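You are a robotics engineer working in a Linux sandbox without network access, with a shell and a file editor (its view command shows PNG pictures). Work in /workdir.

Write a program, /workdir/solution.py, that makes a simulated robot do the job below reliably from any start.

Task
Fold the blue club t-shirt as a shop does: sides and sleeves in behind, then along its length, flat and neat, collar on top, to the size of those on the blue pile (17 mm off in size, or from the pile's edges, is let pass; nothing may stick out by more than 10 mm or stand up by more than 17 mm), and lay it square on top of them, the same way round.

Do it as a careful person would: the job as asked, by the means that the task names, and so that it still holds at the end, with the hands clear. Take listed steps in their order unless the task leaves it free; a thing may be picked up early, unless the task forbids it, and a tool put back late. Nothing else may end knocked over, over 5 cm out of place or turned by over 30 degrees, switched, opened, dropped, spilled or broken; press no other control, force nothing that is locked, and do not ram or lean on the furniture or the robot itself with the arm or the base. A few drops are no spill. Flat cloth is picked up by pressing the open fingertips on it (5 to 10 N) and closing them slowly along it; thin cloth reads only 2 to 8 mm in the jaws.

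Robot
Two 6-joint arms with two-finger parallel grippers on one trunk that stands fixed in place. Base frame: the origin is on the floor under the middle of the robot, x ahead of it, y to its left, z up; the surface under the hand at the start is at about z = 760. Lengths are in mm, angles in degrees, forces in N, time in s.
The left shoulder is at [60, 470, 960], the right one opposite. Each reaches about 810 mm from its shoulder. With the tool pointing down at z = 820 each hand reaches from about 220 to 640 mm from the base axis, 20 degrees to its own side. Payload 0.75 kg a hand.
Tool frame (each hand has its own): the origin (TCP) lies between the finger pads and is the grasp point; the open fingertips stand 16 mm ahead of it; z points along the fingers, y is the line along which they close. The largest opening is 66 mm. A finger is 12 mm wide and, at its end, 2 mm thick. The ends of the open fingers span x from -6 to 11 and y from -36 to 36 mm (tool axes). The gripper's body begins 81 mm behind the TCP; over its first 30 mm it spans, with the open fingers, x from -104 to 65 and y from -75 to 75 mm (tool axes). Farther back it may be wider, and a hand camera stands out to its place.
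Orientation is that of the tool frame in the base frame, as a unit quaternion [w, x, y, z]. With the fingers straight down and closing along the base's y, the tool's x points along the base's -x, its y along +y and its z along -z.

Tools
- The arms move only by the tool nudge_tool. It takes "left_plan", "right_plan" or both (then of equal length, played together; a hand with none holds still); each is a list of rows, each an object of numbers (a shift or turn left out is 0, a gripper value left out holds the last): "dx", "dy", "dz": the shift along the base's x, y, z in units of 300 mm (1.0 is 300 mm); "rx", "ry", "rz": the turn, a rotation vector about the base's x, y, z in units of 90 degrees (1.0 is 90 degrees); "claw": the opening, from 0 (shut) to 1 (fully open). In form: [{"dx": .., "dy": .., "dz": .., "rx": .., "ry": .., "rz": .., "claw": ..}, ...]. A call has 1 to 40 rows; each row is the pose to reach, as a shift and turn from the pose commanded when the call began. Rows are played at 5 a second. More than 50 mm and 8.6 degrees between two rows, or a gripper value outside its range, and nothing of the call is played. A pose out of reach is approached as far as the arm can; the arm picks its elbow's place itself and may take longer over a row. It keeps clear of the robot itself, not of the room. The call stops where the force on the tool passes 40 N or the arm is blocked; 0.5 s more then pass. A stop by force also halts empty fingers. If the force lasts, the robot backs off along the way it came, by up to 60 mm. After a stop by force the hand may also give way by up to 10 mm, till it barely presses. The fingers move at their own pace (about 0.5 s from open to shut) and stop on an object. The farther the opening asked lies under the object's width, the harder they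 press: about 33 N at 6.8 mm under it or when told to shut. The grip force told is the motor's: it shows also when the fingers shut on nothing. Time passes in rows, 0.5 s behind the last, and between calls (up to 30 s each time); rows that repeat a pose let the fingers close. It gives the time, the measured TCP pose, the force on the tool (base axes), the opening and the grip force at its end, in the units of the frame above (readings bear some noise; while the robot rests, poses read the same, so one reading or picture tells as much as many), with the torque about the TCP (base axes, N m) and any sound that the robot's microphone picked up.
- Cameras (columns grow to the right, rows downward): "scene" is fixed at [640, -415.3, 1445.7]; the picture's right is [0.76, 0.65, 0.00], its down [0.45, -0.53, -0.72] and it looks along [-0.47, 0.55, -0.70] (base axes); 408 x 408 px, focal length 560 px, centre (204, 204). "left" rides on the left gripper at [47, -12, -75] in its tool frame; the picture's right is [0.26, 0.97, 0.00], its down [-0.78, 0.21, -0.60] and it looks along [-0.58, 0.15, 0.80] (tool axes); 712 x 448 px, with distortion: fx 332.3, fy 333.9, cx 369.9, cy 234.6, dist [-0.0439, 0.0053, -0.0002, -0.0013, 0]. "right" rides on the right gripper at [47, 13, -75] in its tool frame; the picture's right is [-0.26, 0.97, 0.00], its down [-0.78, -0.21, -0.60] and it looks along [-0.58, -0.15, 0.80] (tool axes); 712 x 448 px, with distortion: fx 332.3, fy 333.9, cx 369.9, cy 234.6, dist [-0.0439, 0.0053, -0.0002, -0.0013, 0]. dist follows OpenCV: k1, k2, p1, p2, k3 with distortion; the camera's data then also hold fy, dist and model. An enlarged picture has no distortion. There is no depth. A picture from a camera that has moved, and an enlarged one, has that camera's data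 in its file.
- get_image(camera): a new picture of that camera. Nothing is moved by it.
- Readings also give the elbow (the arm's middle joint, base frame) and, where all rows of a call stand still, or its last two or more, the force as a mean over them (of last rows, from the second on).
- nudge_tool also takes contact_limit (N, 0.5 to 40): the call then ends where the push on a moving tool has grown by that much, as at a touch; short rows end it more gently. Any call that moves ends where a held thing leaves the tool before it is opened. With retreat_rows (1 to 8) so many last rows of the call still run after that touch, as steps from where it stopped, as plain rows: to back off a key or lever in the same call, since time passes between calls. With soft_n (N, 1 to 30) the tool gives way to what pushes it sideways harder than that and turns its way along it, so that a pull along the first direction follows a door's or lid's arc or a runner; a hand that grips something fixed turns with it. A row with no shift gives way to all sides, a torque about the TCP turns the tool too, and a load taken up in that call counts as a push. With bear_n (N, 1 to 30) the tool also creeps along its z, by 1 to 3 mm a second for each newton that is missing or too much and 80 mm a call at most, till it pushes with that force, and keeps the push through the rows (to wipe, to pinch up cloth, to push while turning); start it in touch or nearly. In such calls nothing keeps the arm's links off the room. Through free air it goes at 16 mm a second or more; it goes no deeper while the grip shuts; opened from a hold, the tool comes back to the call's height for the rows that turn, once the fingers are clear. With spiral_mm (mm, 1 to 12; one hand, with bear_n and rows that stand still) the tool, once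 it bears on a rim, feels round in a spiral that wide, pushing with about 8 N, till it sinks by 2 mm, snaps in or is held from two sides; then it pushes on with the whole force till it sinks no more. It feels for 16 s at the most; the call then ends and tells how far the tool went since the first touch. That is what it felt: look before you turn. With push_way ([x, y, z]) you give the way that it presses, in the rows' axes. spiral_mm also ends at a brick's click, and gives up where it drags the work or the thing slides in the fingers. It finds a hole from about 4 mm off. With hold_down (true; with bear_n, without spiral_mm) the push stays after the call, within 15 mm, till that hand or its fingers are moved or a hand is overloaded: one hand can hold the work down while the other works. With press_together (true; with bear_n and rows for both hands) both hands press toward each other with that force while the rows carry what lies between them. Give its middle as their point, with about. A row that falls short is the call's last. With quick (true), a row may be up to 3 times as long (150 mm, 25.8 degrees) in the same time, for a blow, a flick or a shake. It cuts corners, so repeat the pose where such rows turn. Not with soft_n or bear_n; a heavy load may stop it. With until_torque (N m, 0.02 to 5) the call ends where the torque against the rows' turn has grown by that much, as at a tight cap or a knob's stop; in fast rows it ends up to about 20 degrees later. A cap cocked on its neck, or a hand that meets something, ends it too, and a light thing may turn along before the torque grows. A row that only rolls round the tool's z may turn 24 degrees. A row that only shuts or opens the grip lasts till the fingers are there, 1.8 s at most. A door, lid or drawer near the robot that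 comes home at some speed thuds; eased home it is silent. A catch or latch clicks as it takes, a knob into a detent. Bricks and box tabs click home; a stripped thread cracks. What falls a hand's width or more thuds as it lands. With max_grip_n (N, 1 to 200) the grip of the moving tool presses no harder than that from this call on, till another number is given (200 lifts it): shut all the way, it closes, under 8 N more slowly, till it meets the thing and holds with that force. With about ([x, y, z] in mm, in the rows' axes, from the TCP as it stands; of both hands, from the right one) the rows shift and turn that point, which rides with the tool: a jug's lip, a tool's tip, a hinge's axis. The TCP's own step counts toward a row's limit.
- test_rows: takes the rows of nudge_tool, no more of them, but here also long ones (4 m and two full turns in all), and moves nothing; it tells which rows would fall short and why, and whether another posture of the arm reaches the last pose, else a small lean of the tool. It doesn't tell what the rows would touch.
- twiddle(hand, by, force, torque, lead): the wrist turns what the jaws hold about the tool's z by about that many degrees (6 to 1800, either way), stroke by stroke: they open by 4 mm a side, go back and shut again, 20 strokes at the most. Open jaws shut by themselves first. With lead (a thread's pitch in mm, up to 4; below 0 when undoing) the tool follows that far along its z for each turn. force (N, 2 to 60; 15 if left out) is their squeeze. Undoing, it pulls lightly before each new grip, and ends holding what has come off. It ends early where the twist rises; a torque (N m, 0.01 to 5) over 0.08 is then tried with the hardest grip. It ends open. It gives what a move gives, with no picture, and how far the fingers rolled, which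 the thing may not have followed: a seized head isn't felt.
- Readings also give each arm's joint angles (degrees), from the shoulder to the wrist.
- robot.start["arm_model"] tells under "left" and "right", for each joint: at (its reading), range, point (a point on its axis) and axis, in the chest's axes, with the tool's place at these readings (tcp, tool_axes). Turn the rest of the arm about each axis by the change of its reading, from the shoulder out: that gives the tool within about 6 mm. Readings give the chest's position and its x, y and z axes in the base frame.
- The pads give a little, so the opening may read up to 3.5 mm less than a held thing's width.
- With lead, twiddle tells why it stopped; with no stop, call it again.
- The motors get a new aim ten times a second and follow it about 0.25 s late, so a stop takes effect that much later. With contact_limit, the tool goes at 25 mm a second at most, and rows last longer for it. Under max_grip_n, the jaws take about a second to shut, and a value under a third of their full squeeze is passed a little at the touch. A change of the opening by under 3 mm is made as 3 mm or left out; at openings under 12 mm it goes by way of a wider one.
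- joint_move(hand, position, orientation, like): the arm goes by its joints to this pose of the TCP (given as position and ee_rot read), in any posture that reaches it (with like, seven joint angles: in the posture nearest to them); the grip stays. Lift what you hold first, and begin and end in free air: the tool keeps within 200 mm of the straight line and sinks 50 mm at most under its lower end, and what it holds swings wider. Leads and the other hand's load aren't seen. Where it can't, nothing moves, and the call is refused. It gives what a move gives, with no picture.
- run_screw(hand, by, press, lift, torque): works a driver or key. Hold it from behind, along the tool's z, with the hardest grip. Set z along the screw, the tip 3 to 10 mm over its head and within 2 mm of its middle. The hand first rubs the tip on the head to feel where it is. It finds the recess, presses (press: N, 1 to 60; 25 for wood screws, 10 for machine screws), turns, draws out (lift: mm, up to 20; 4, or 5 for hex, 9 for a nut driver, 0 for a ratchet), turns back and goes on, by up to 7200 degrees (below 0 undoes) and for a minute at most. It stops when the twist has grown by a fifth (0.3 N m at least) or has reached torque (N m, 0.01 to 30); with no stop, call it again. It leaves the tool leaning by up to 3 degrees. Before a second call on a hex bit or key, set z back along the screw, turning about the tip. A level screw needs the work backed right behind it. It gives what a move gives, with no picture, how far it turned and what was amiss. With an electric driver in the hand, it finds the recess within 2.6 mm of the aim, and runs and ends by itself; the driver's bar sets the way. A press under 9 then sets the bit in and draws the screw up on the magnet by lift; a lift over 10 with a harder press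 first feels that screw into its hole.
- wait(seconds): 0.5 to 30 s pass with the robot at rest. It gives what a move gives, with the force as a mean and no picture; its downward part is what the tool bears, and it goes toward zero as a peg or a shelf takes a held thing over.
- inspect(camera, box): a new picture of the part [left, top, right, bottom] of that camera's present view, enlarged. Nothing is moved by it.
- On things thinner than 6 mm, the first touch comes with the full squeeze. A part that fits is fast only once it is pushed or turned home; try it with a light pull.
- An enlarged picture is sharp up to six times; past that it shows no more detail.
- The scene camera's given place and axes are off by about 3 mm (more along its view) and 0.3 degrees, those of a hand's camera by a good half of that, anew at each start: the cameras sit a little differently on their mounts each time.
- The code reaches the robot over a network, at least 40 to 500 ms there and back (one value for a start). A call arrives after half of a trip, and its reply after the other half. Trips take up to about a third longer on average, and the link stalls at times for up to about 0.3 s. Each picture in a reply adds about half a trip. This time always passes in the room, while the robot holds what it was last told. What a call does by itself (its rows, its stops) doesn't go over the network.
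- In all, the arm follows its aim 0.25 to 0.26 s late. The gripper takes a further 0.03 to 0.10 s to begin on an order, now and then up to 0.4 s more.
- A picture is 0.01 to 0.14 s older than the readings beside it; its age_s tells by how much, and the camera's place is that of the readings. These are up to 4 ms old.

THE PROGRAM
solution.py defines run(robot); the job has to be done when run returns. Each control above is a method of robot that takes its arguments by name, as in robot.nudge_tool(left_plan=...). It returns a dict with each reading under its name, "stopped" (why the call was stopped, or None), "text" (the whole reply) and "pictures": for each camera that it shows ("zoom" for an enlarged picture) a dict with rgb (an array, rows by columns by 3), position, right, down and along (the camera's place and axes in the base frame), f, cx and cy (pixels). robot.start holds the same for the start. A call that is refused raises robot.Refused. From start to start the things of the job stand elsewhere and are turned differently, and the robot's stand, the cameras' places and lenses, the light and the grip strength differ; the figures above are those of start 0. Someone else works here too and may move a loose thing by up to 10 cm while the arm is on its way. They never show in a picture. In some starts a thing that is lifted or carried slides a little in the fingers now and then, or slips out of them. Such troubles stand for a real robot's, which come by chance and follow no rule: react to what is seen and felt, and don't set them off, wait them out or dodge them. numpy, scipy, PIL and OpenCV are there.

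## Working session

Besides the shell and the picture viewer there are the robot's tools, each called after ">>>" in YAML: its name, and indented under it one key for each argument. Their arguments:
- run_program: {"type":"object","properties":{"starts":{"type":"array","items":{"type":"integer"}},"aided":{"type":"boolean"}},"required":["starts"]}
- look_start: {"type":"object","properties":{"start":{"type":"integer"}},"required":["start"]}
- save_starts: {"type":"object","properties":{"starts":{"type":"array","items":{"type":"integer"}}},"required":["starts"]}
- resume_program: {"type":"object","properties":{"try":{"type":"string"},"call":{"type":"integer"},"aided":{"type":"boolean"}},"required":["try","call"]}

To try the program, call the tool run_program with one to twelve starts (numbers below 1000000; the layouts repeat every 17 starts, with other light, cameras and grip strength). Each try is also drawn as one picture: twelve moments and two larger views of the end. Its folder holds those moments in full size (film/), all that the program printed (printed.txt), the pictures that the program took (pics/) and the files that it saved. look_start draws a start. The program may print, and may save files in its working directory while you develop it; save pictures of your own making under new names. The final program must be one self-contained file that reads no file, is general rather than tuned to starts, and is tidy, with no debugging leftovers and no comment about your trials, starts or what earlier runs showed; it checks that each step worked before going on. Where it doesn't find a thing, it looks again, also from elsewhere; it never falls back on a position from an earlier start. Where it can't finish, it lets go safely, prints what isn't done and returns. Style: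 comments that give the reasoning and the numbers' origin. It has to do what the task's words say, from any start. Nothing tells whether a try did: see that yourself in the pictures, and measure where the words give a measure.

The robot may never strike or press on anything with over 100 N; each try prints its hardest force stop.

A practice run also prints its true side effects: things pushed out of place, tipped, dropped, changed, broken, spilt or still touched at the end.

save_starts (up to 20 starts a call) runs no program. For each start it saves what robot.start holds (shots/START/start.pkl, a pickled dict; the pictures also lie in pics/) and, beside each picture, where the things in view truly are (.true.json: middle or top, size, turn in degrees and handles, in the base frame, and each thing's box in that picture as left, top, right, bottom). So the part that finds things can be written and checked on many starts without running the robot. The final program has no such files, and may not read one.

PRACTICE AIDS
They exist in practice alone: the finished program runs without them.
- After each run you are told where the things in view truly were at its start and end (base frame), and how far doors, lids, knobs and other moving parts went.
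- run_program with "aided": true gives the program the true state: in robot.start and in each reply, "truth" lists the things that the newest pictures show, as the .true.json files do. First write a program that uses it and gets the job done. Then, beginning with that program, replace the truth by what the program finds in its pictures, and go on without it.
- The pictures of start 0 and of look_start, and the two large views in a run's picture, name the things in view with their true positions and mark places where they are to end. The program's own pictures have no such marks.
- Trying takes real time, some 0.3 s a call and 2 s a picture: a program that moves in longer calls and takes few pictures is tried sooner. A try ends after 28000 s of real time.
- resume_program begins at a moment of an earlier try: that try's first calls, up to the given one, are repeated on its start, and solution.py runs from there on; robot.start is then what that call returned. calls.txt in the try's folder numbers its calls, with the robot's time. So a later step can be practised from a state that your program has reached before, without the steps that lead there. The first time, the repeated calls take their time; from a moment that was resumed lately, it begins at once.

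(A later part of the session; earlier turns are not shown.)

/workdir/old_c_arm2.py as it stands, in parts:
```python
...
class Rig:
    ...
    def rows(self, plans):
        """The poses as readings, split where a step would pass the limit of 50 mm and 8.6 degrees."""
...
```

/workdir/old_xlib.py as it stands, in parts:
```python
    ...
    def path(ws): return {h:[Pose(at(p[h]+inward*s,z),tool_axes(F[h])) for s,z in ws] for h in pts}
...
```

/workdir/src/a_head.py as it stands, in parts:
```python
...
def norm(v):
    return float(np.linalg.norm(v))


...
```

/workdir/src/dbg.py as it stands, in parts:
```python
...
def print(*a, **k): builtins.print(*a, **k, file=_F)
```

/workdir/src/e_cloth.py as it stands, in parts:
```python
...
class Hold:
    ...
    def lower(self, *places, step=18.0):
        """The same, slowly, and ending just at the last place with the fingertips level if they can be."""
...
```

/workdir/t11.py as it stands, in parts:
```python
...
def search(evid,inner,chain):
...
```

View /workdir/v/m.png

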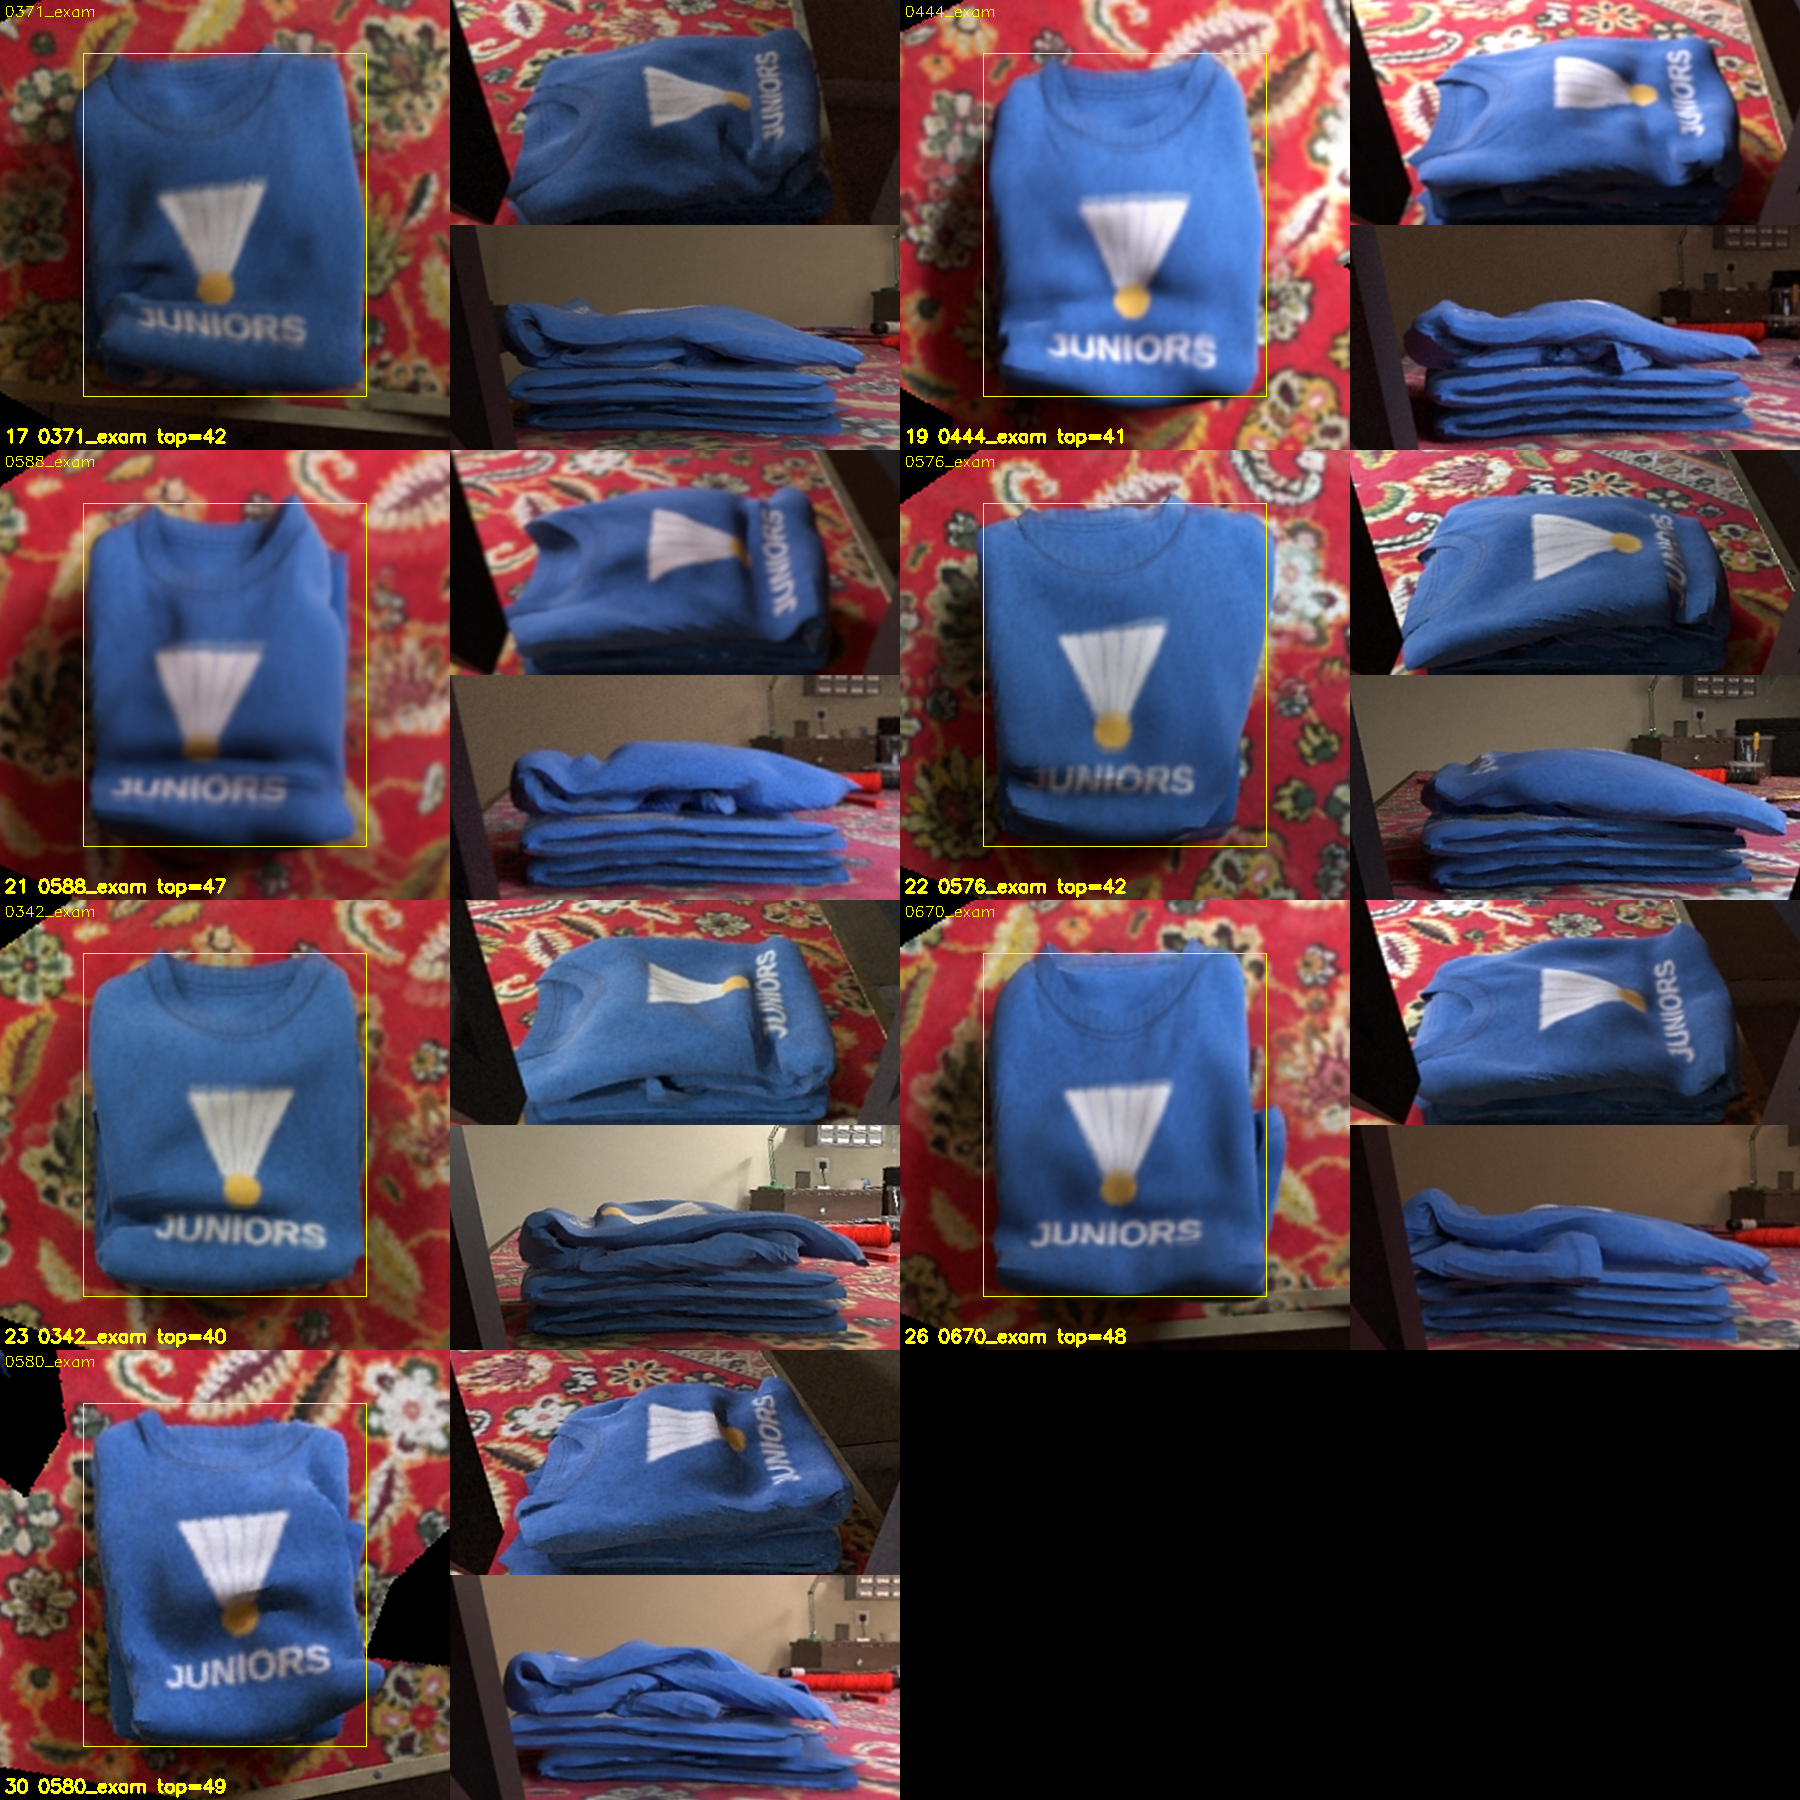

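```bash
cd /workdir && cat > seq.py <<'E'
import sys,glob,os,cv2,numpy as np,re
run=sys.argv[1]; ks=sys.argv[4:]; h=int(sys.argv[2]); cols=int(sys.argv[3]); rows=[]
for k in ks:
    fs=sorted(f for f in glob.glob(f'runs/{run}_start{k}/[0-9]*.png') if re.search('_(line|open|turn|strip|packet|trouble|off)',f))
    ims=[]
    for f in fs:
        i=cv2.imread(f)[40:,90:620]; i=cv2.resize(i,(int(i.shape[1]*h/i.shape[0]),h),interpolation=cv2.INTER_AREA)
        cv2.putText(i,f'{k} '+os.path.basename(f)[:-4],(3,13),0,0.5,(0,255,255),2); ims.append(i)
    for j in range(0,len(ims),cols): rows.append(np.hstack(ims[j:j+cols]))
w=max(r.shape[1] for r in rows)
cv2.imwrite('v/m.png',np.vstack([np.pad(r,((0,0),(0,w-r.shape[1]),(0,0))) for r in rows]))
E
python3 seq.py 048 230 6 20 33; cp v/m.png v/a.png; python3 seq.py 048 230 6 24 26; for k in 20 33; do echo == $k; grep -v '^   #' runs/048_start$k/log.txt | grep 'DBG side\|DBG T\|DBG half\|truth\|moved\|TROUBLE' | sed 's/ truth.*//' | uniq | cut -c1-120 | tr '\n' ';'; echo; done
```

```text
== 20
DBG side 8.7 -1 False 227;0049_line;0081_line;0113_open;DBG side 5.6 1 False 246;DBG T 1.2 181;0146_open;DBG side 2.1 1 False 320;DBG side 1.9 1 False 320;DBG side 1.7 1 False 320;DBG side hold [ 46.7 345. ] [139.8 182.6] [ 12.  350.3];0246_turn;DBG side 2.8 1 False 268;DBG side hold [ 13.9 342. ] [ 64.3 182.9] [ 12. 364.];0285_turn;DBG side 2.8 1 True 275;DBG side hold [  6.7 345.1] [151.1 182.3] [ 12. 364.];0332_turn;DBG half 4.1 False [426.    4.1] 267 [112.2  88.7] 3;DBG side 5.6 1 False 266;DBG T 4.9 0;DBG side 5.6 1 False 266;0367_line;0396_line;0427_open;DBG side 4.2 -1 False 57;DBG T 8.2 223;DBG side 4.2 -1 False 57;0465_line;0494_line;0530_open;DBG side 1.8 1 False 317;DBG side hold [ 19.2 345.7] [122.  182.4] [ 12. 364.];0571_turn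;TROUBLE t=571 Trouble('the shirt has not come to lie flat');
== 33
DBG side 8.1 -1 False 35;0056_line;0088_line;0123_open;DBG side 5.5 1 False 331;DBG T 2.9 178;0159_open;DBG side 1.9 1 False 319;DBG side hold [ 58.5 344.7] [165.1 180.2] [ 12.  338.2];0204_turn;DBG side 2.8 1 False 269;DBG side hold [  8.  344.2] [ 93.  184.7] [ 12. 364.];0250_turn;DBG side 1.6 1 True 272;DBG side 1.9 1 True 272;DBG side hold [  2.4 343.3] [134.2 185.8] [ 12. 364.];0330_turn;DBG half 5.6 False [379.3   6.1] 275 [63.6 82.3] 4;DBG side 3.5 1 False 276;DBG side hold [ 59.2 344. ] [158.3 183.7] [ 12.  336.8];0372_turn;DBG side 2.5 1 True 269;DBG side hold [  0.2 343.6] [120.4 183.6] [ 12. 364.];0419_turn;DBG half 3.0 False [418.7  -2.7] 267 [107.2  83.8] 9;DBG side 3.6 1 False 269;DBG side hold [ 18.7 345. ] [159.  182.6] [ 12. 364.];0464_turn;TROUBLE t=464 Trouble('the shirt has not come to lie flat');0484_trouble;DBG side 2.7 1 True 274;0516_line;0553_open;DBG side 1.6 1 False 313;DBG side hold [ 13.4 345.3] [133.6 182.3] [ 12. 364.];0595_turn;TROUBLE t=595 Trouble('the shirt has not come to lie flat');
```

View /workdir/v/a.png

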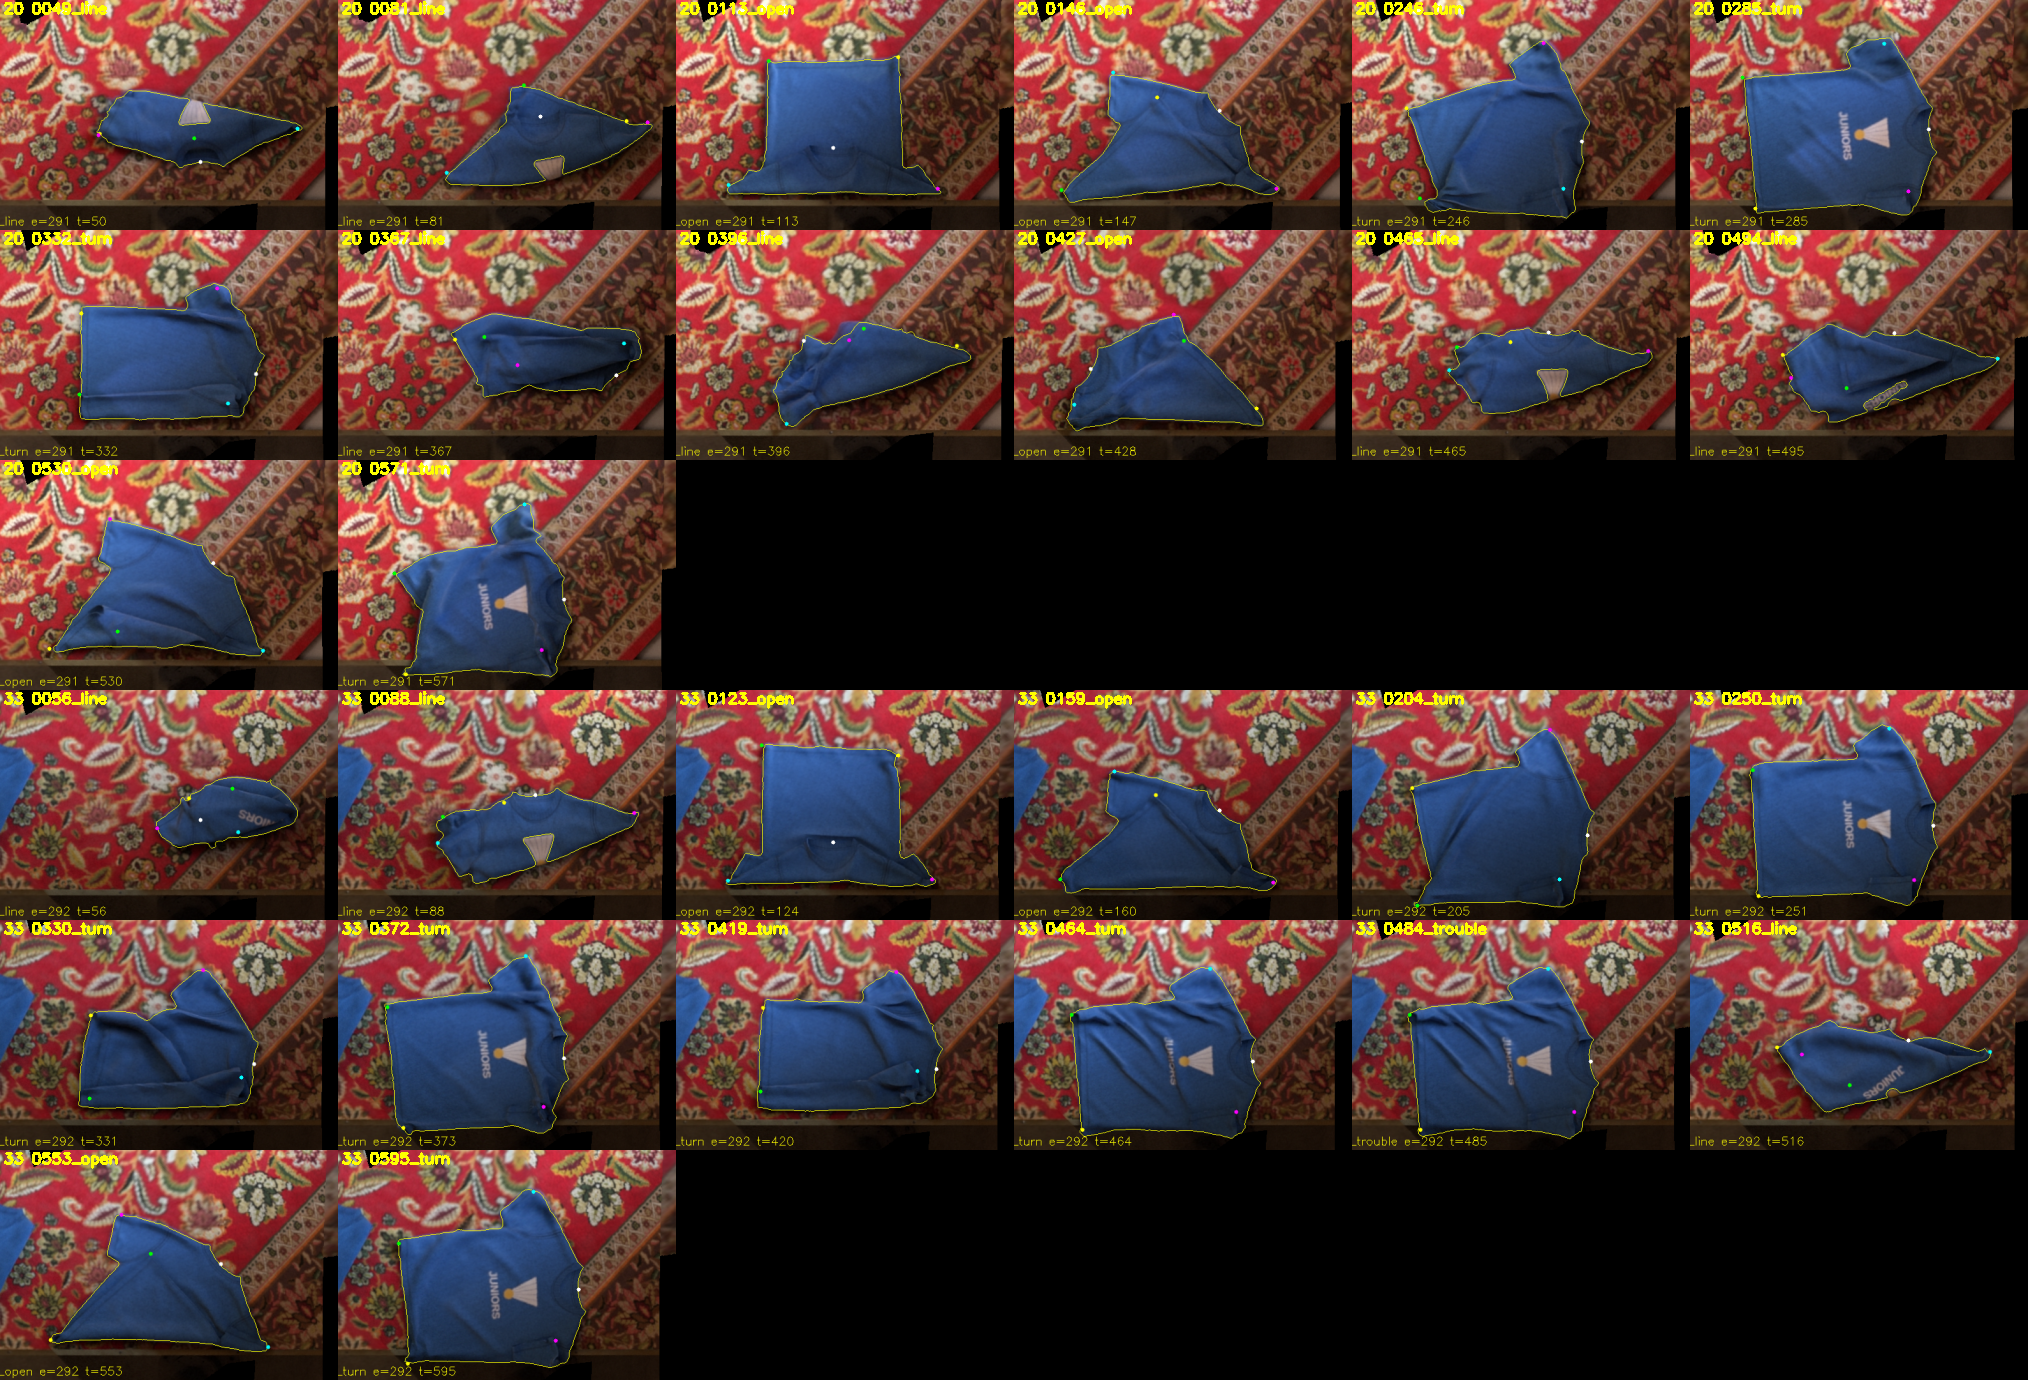

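View /workdir/v/m.png

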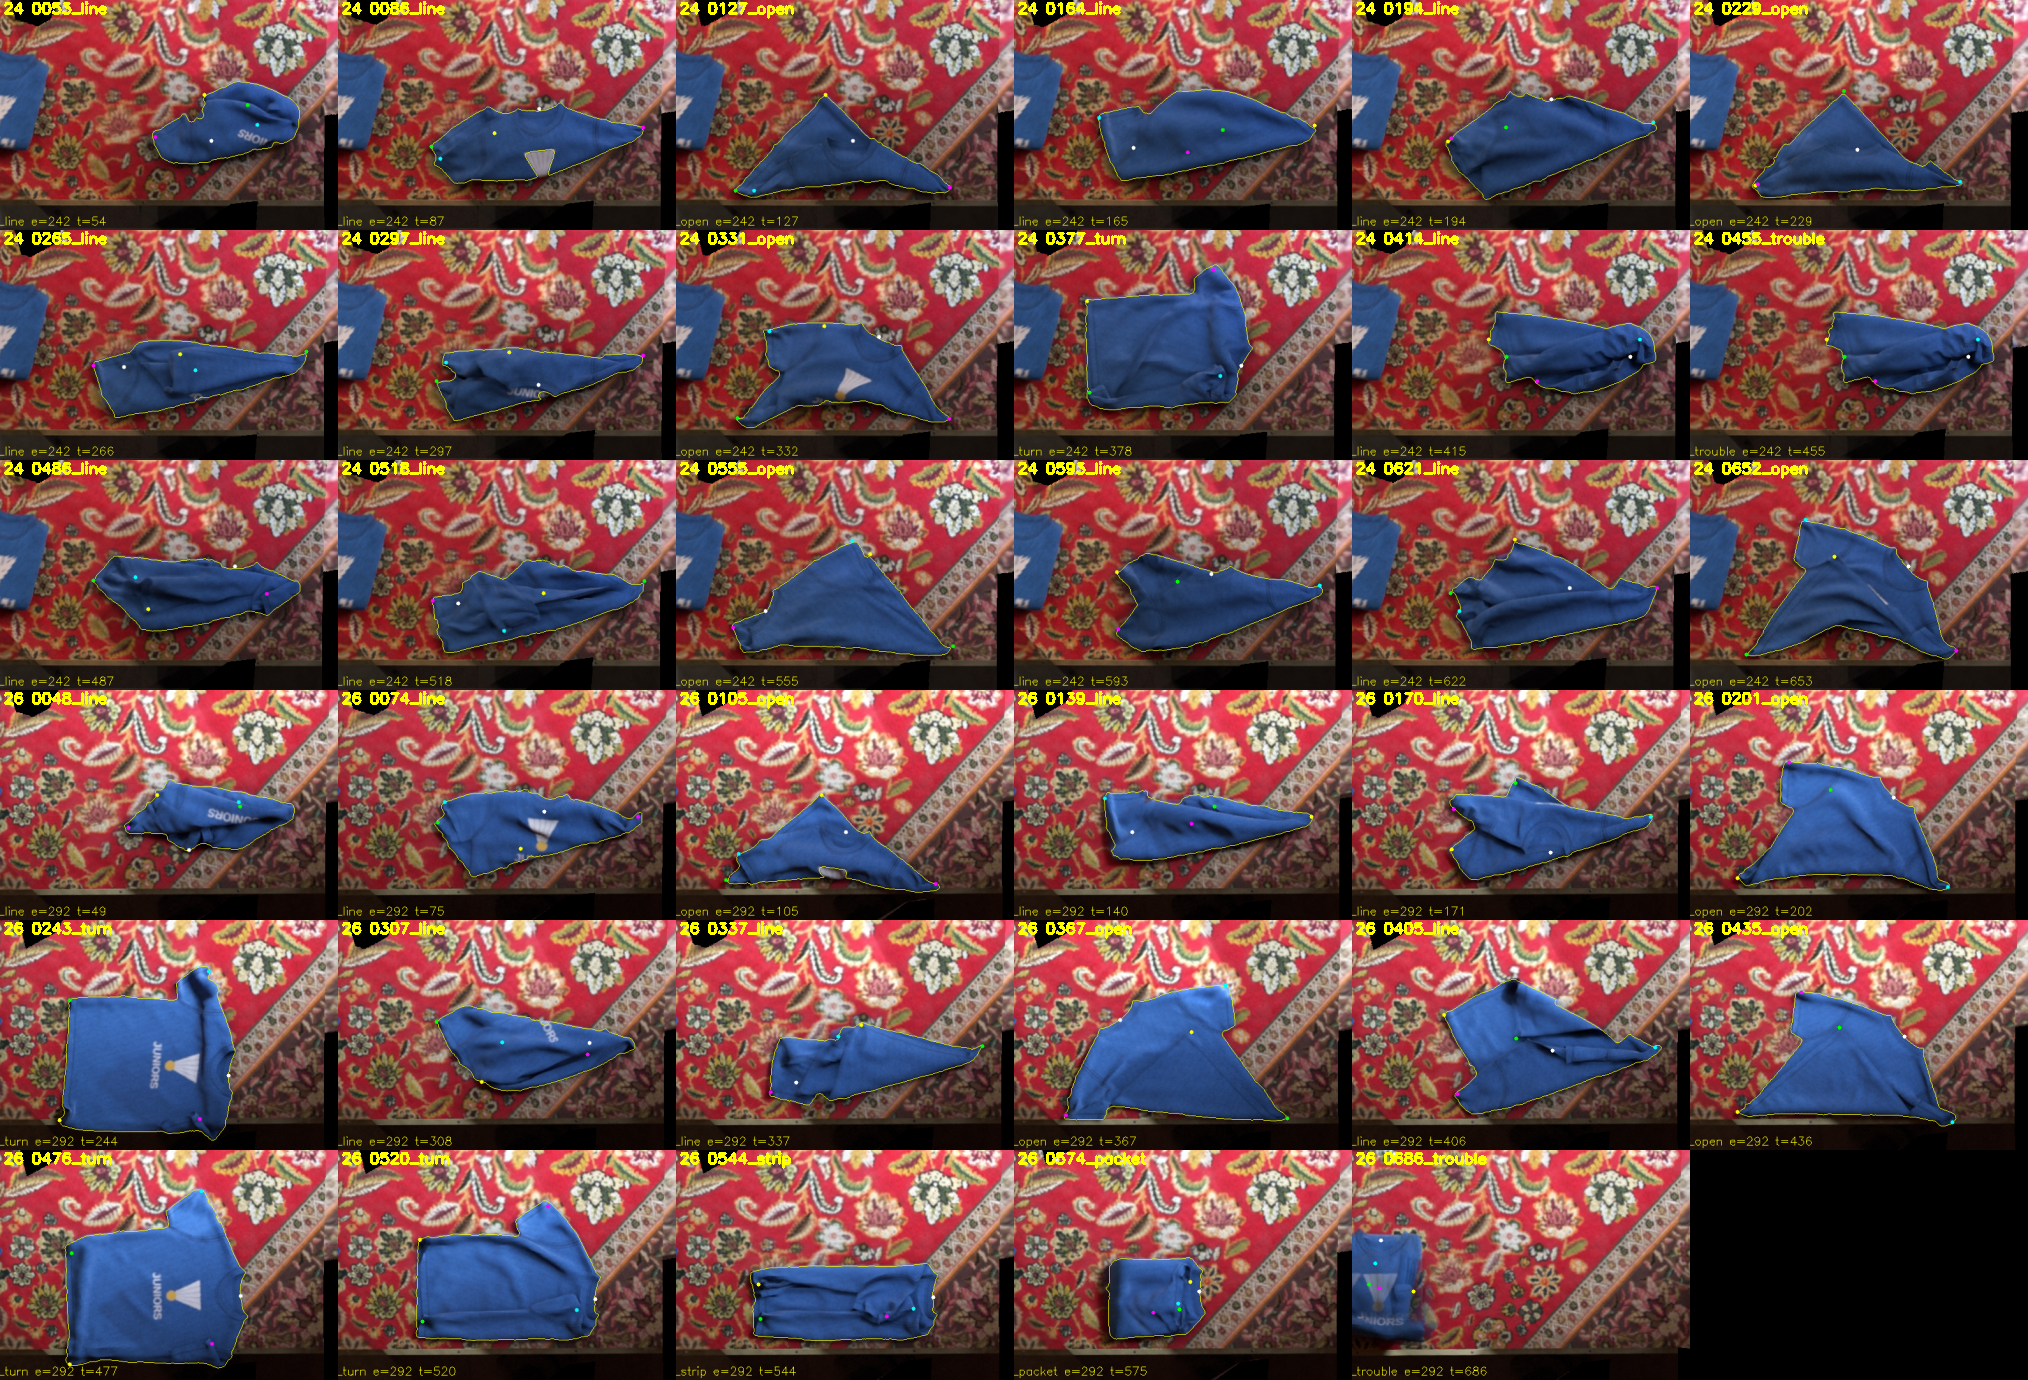

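```bash
cd /workdir && cat > t36.py <<'E'
import re,glob,ast,numpy as np
names=['H','H','S','S','N']
for f in sorted(glob.glob('runs/04[28]_start*/log.txt'))+sorted(glob.glob('runs/03[12]_start*/log.txt')):
    ev=[]
    for l in open(f):
        m=re.match(r'(\S+) truth (\[.*\]) top',l)
        if m: ev.append((m.group(1),np.array(ast.literal_eval(m.group(2)))))
    out=[]
    for n,P in ev:
        kind=n.split('_')[-1]
        if kind in('line','first'):
            r=np.argmin(P[:4,1]); o=np.argsort(-P[:4,1]); 
            out.append('%s<%s%s|%s%s>'%(kind[0],names[o[0]],(names[o[1]].lower()+'%d'%np.linalg.norm(P[o[0],:2]-P[o[1],:2])) if P[o[0],1]-P[o[1],1]<45 else '',names[r],'' if P[r,1]<-470 else '?'))
        elif kind in ('open','diag'):
            o=np.argsort(-P[:4,1]); L=''.join(names[i] for i in o if np.linalg.norm(P[i,:2]-P[o[0],:2])<60); R=''.join(names[i] for i in o if np.linalg.norm(P[i,:2]-P[o[-1],:2])<60)
            out.append('OPEN(%s-%s)'%(L,R))
        else: out.append(kind)
    print(f[5:-8],' '.join(out))
E
python3 t36.py
```

```text
042_start0 f<S|H?> l<H|S> OPEN(H-S) turn strip packet ready
042_start1 f<Sh38|S> l<H|S> OPEN(H-S) turn strip packet ready
042_start10 f<Sh28|S> l<Hs43|S> OPEN(H-S) f<S|H> l<Hs38|S> OPEN(HS-S) f<S|H> l<H|S> OPEN(H-S) turn strip packet ready
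042_start11 f<Sh37|S> l<H|S> OPEN(H-S) turn turn turn strip packet ready
042_start13 f<S|S?> l<Hs129|S> OPEN(H-S) turn strip packet ready
042_start14 f<S|S?> l<Hs103|S> OPEN(H-S) turn strip packet ready
042_start15 f<Sh26|S> l<Hs194|S> OPEN(S-S) OPEN(H-S) turn f<H|S> l<S|H> OPEN(S-H) l<Hs55|S> OPEN(S-S) OPEN(H-S) trouble
042_start2 f<Sh57|H?> l<Hs77|S> OPEN(S-S) OPEN(H-S) turn turn turn turn turn turn trouble
042_start3 f<S|S?> l<Hs75|S> OPEN(H-S) f<Sh158|S?> l<Hs73|S> trouble f<S|S?> l<Hs55|S> OPEN(H-S) f<S|H> l<Hs25|S> OPEN(HS-S) trouble
042_start4 f<S|H?> l<Hs41|S> OPEN(HS-S) f<S|H> l<Hs97|S> OPEN(H-S) turn turn strip packet ready trouble
042_start6 f<S|H?> l<Sh16|S> OPEN(S-S) OPEN(H-S) turn undone turn turn strip packet ready
042_start8 f<S|S> l<H|S> OPEN(H-S) turn strip packet ready
048_start17 l<S|S?> l<Hs160|S> OPEN(H-S) turn strip packet ready onpile trouble onpile trouble off l<Ss38|H?> l<Hh41|S?> OPEN(HH-S)
048_start19 l<S|S?> l<Hs56|S> OPEN(HS-S) l<S|S?> l<H|S> OPEN(H-S) turn strip packet ready onpile trouble onpile trouble off l<Hs79|S?> l<S|H> OPEN(S-H)
048_start20 l<Sh4|S> l<S|S> OPEN(S-S) OPEN(H-S) turn turn turn l<H|S> l<S|H?> OPEN(S-H) l<Sh57|S> l<Hs57|S> OPEN(H-S) turn
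048_start21 l<S|H?> l<Hs34|S> OPEN(H-S) l<S|H> l<Sh104|S> OPEN(H-S) turn turn turn turn strip packet ready onpile trouble onpile
048_start22 l<S|S?> l<Sh28|S> OPEN(S-S) OPEN(H-S) turn turn turn strip packet ready onpile trouble onpile
048_start23 l<Sh40|S> l<Hs75|S> OPEN(H-S) turn strip packet ready onpile
048_start24 l<S|S?> l<Hs36|S> OPEN(HS-S) l<S|H> l<Hs10|S> OPEN(HS-S) l<S|H> l<Hs49|S> OPEN(H-S) turn l<Hh58|S> trouble l<H|S?> l<S|H> OPEN(S-H) l<Hs134|S> l<Hs46|S> OPEN(H-S)
048_start26 l<S|H?> l<Hs50|S> OPEN(H-S) l<S|H> l<Hs95|S> OPEN(H-S) turn l<H|S?> l<S|H> OPEN(S-H) l<Hs188|S> OPEN(H-S) turn turn strip packet ready onpile trouble onpile
048_start29 l<S|S?> l<Hs121|S> OPEN(H-S) turn strip trouble trouble l<Ss104|H> l<H|S?> OPEN(H-S) l<S|H> l<H|S> OPEN(H-S)
048_start30 l<S|H?> l<Sh65|S> OPEN(S-S) OPEN(H-S) turn l<H|S> l<S|H> OPEN(S-H) l<H|S> OPEN(H-S) turn strip packet ready onpile trouble onpile
048_start32 l<Sh34|S> l<Hs26|S> OPEN(HS-S) l<S|H> l<Hs139|S> OPEN(H-S) turn turn strip packet ready trouble trouble l<S|H?> l<H|S> OPEN(H-S)
048_start33 l<S|S?> l<Sh62|S> OPEN(S-S) OPEN(H-S) turn turn turn turn turn turn trouble l<H|S> OPEN(H-S) turn
031_start0 f<S|S?> l<Sh70|S> OPEN(H-S) turn turn turn trouble
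031_start1 f<Hs83|S> l<S|H> OPEN(S-H) l<Hs181|S> OPEN(H-S) turn strip packet trouble
031_start12 f<Sh50|S> l<Hs81|S> OPEN(H-S) turn turn turn strip packet trouble
031_start13 f<Hs133|H?> l<H|S> OPEN(H-S) turn turn turn f<S|H> l<Hs162|S> OPEN(H-S) trouble
031_start15 f<Hs72|S> l<S|H> OPEN(S-SH) f<S|H> l<Sh67|S> OPEN(S-S) OPEN(H-S) f<S|S?> l<Hs55|S> OPEN(H-S) trouble
031_start16 f<Sh160|H?> l<H|S> OPEN(H-S) turn strip packet trouble
031_start2 f<Sh50|S?> l<Sh11|S> OPEN(SH-S) f<S|H?> l<H|S?> OPEN(H-S) f<H|S> l<S|H> OPEN(S-H) trouble
031_start3 f<Sh20|S> l<S|S> OPEN(S-HS) f<S|H> l<Hs52|S> OPEN(S-S) OPEN(H-S) trouble trouble
031_start5 f<Sh165|S?> l<Hs76|S> OPEN(H-S) f<H|S?> l<S|H> OPEN(S-H) l<Hs197|S> OPEN(H-S) turn strip packet trouble
031_start7 f<Sh38|S> l<Hs36|S> OPEN(H-S) f<S|H> l<Hs38|S> OPEN(HS-S) f<S|H> l<H|S> OPEN(H-S) trouble
031_start8 f<Sh32|S> l<Hs60|S> OPEN(H-S) f<S|H> l<Hs191|S> OPEN(H-S) turn turn strip packet trouble
031_start9 f<S|S?> l<Hs56|S> OPEN(HS-S) f<S|H?> l<Sh51|S> OPEN(H-S) turn turn trouble
032_start0 f<S|S?> l<Hs80|S> OPEN(H-S) turn trouble f<H|S> l<S|H> OPEN(S-H) l<Hs141|S> OPEN(H-S) turn trouble
032_start1 f<Sh57|S> l<Hs66|S> OPEN(H-S) turn turn turn strip undone f<H|S> l<S|H> OPEN(S-H) l<Hs162|S> OPEN(H-S) trouble
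032_start12 f<Sh49|S> l<H|S> OPEN(H-S) turn strip packet ready trouble
032_start13 f<S|S?> l<Hs48|S> OPEN(HS-S) f<S|H> l<Hs43|S> OPEN(H-S) turn trouble turn f<S|H> l<H|S> OPEN(H-S) trouble
032_start15 f<Sh41|S> l<Hs57|S> OPEN(H-S) turn undone l<H|S> OPEN(H-S) turn strip packet trouble
032_start16 f<S|H?> l<Hs89|S> OPEN(H-S) turn strip packet ready trouble
032_start2 f<Sh52|S?> l<Hs17|S> OPEN(HS-S) f<S|H> l<Sh29|S> OPEN(S-S) OPEN(H-S) turn turn strip packet trouble
032_start3 f<S|S?> l<Hs74|S> OPEN(H-S) turn strip packet ready
032_start5 f<S|H?> l<Hs124|S> OPEN(H-S) turn strip packet trouble
032_start7 f<Sh44|S> l<Hs48|S> OPEN(HS-S) f<S|H> l<Sh104|S> OPEN(S-S) OPEN(H-S) turn turn strip packet ready
032_start8 f<Sh47|S> l<Hs38|S> OPEN(H-S) f<S|H> l<Hs108|S> OPEN(H-S) turn turn strip packet ready trouble
032_start9 trouble trouble f<Sh35|S> l<Hs45|S> OPEN(H-S) turn turn turn strip trouble
```

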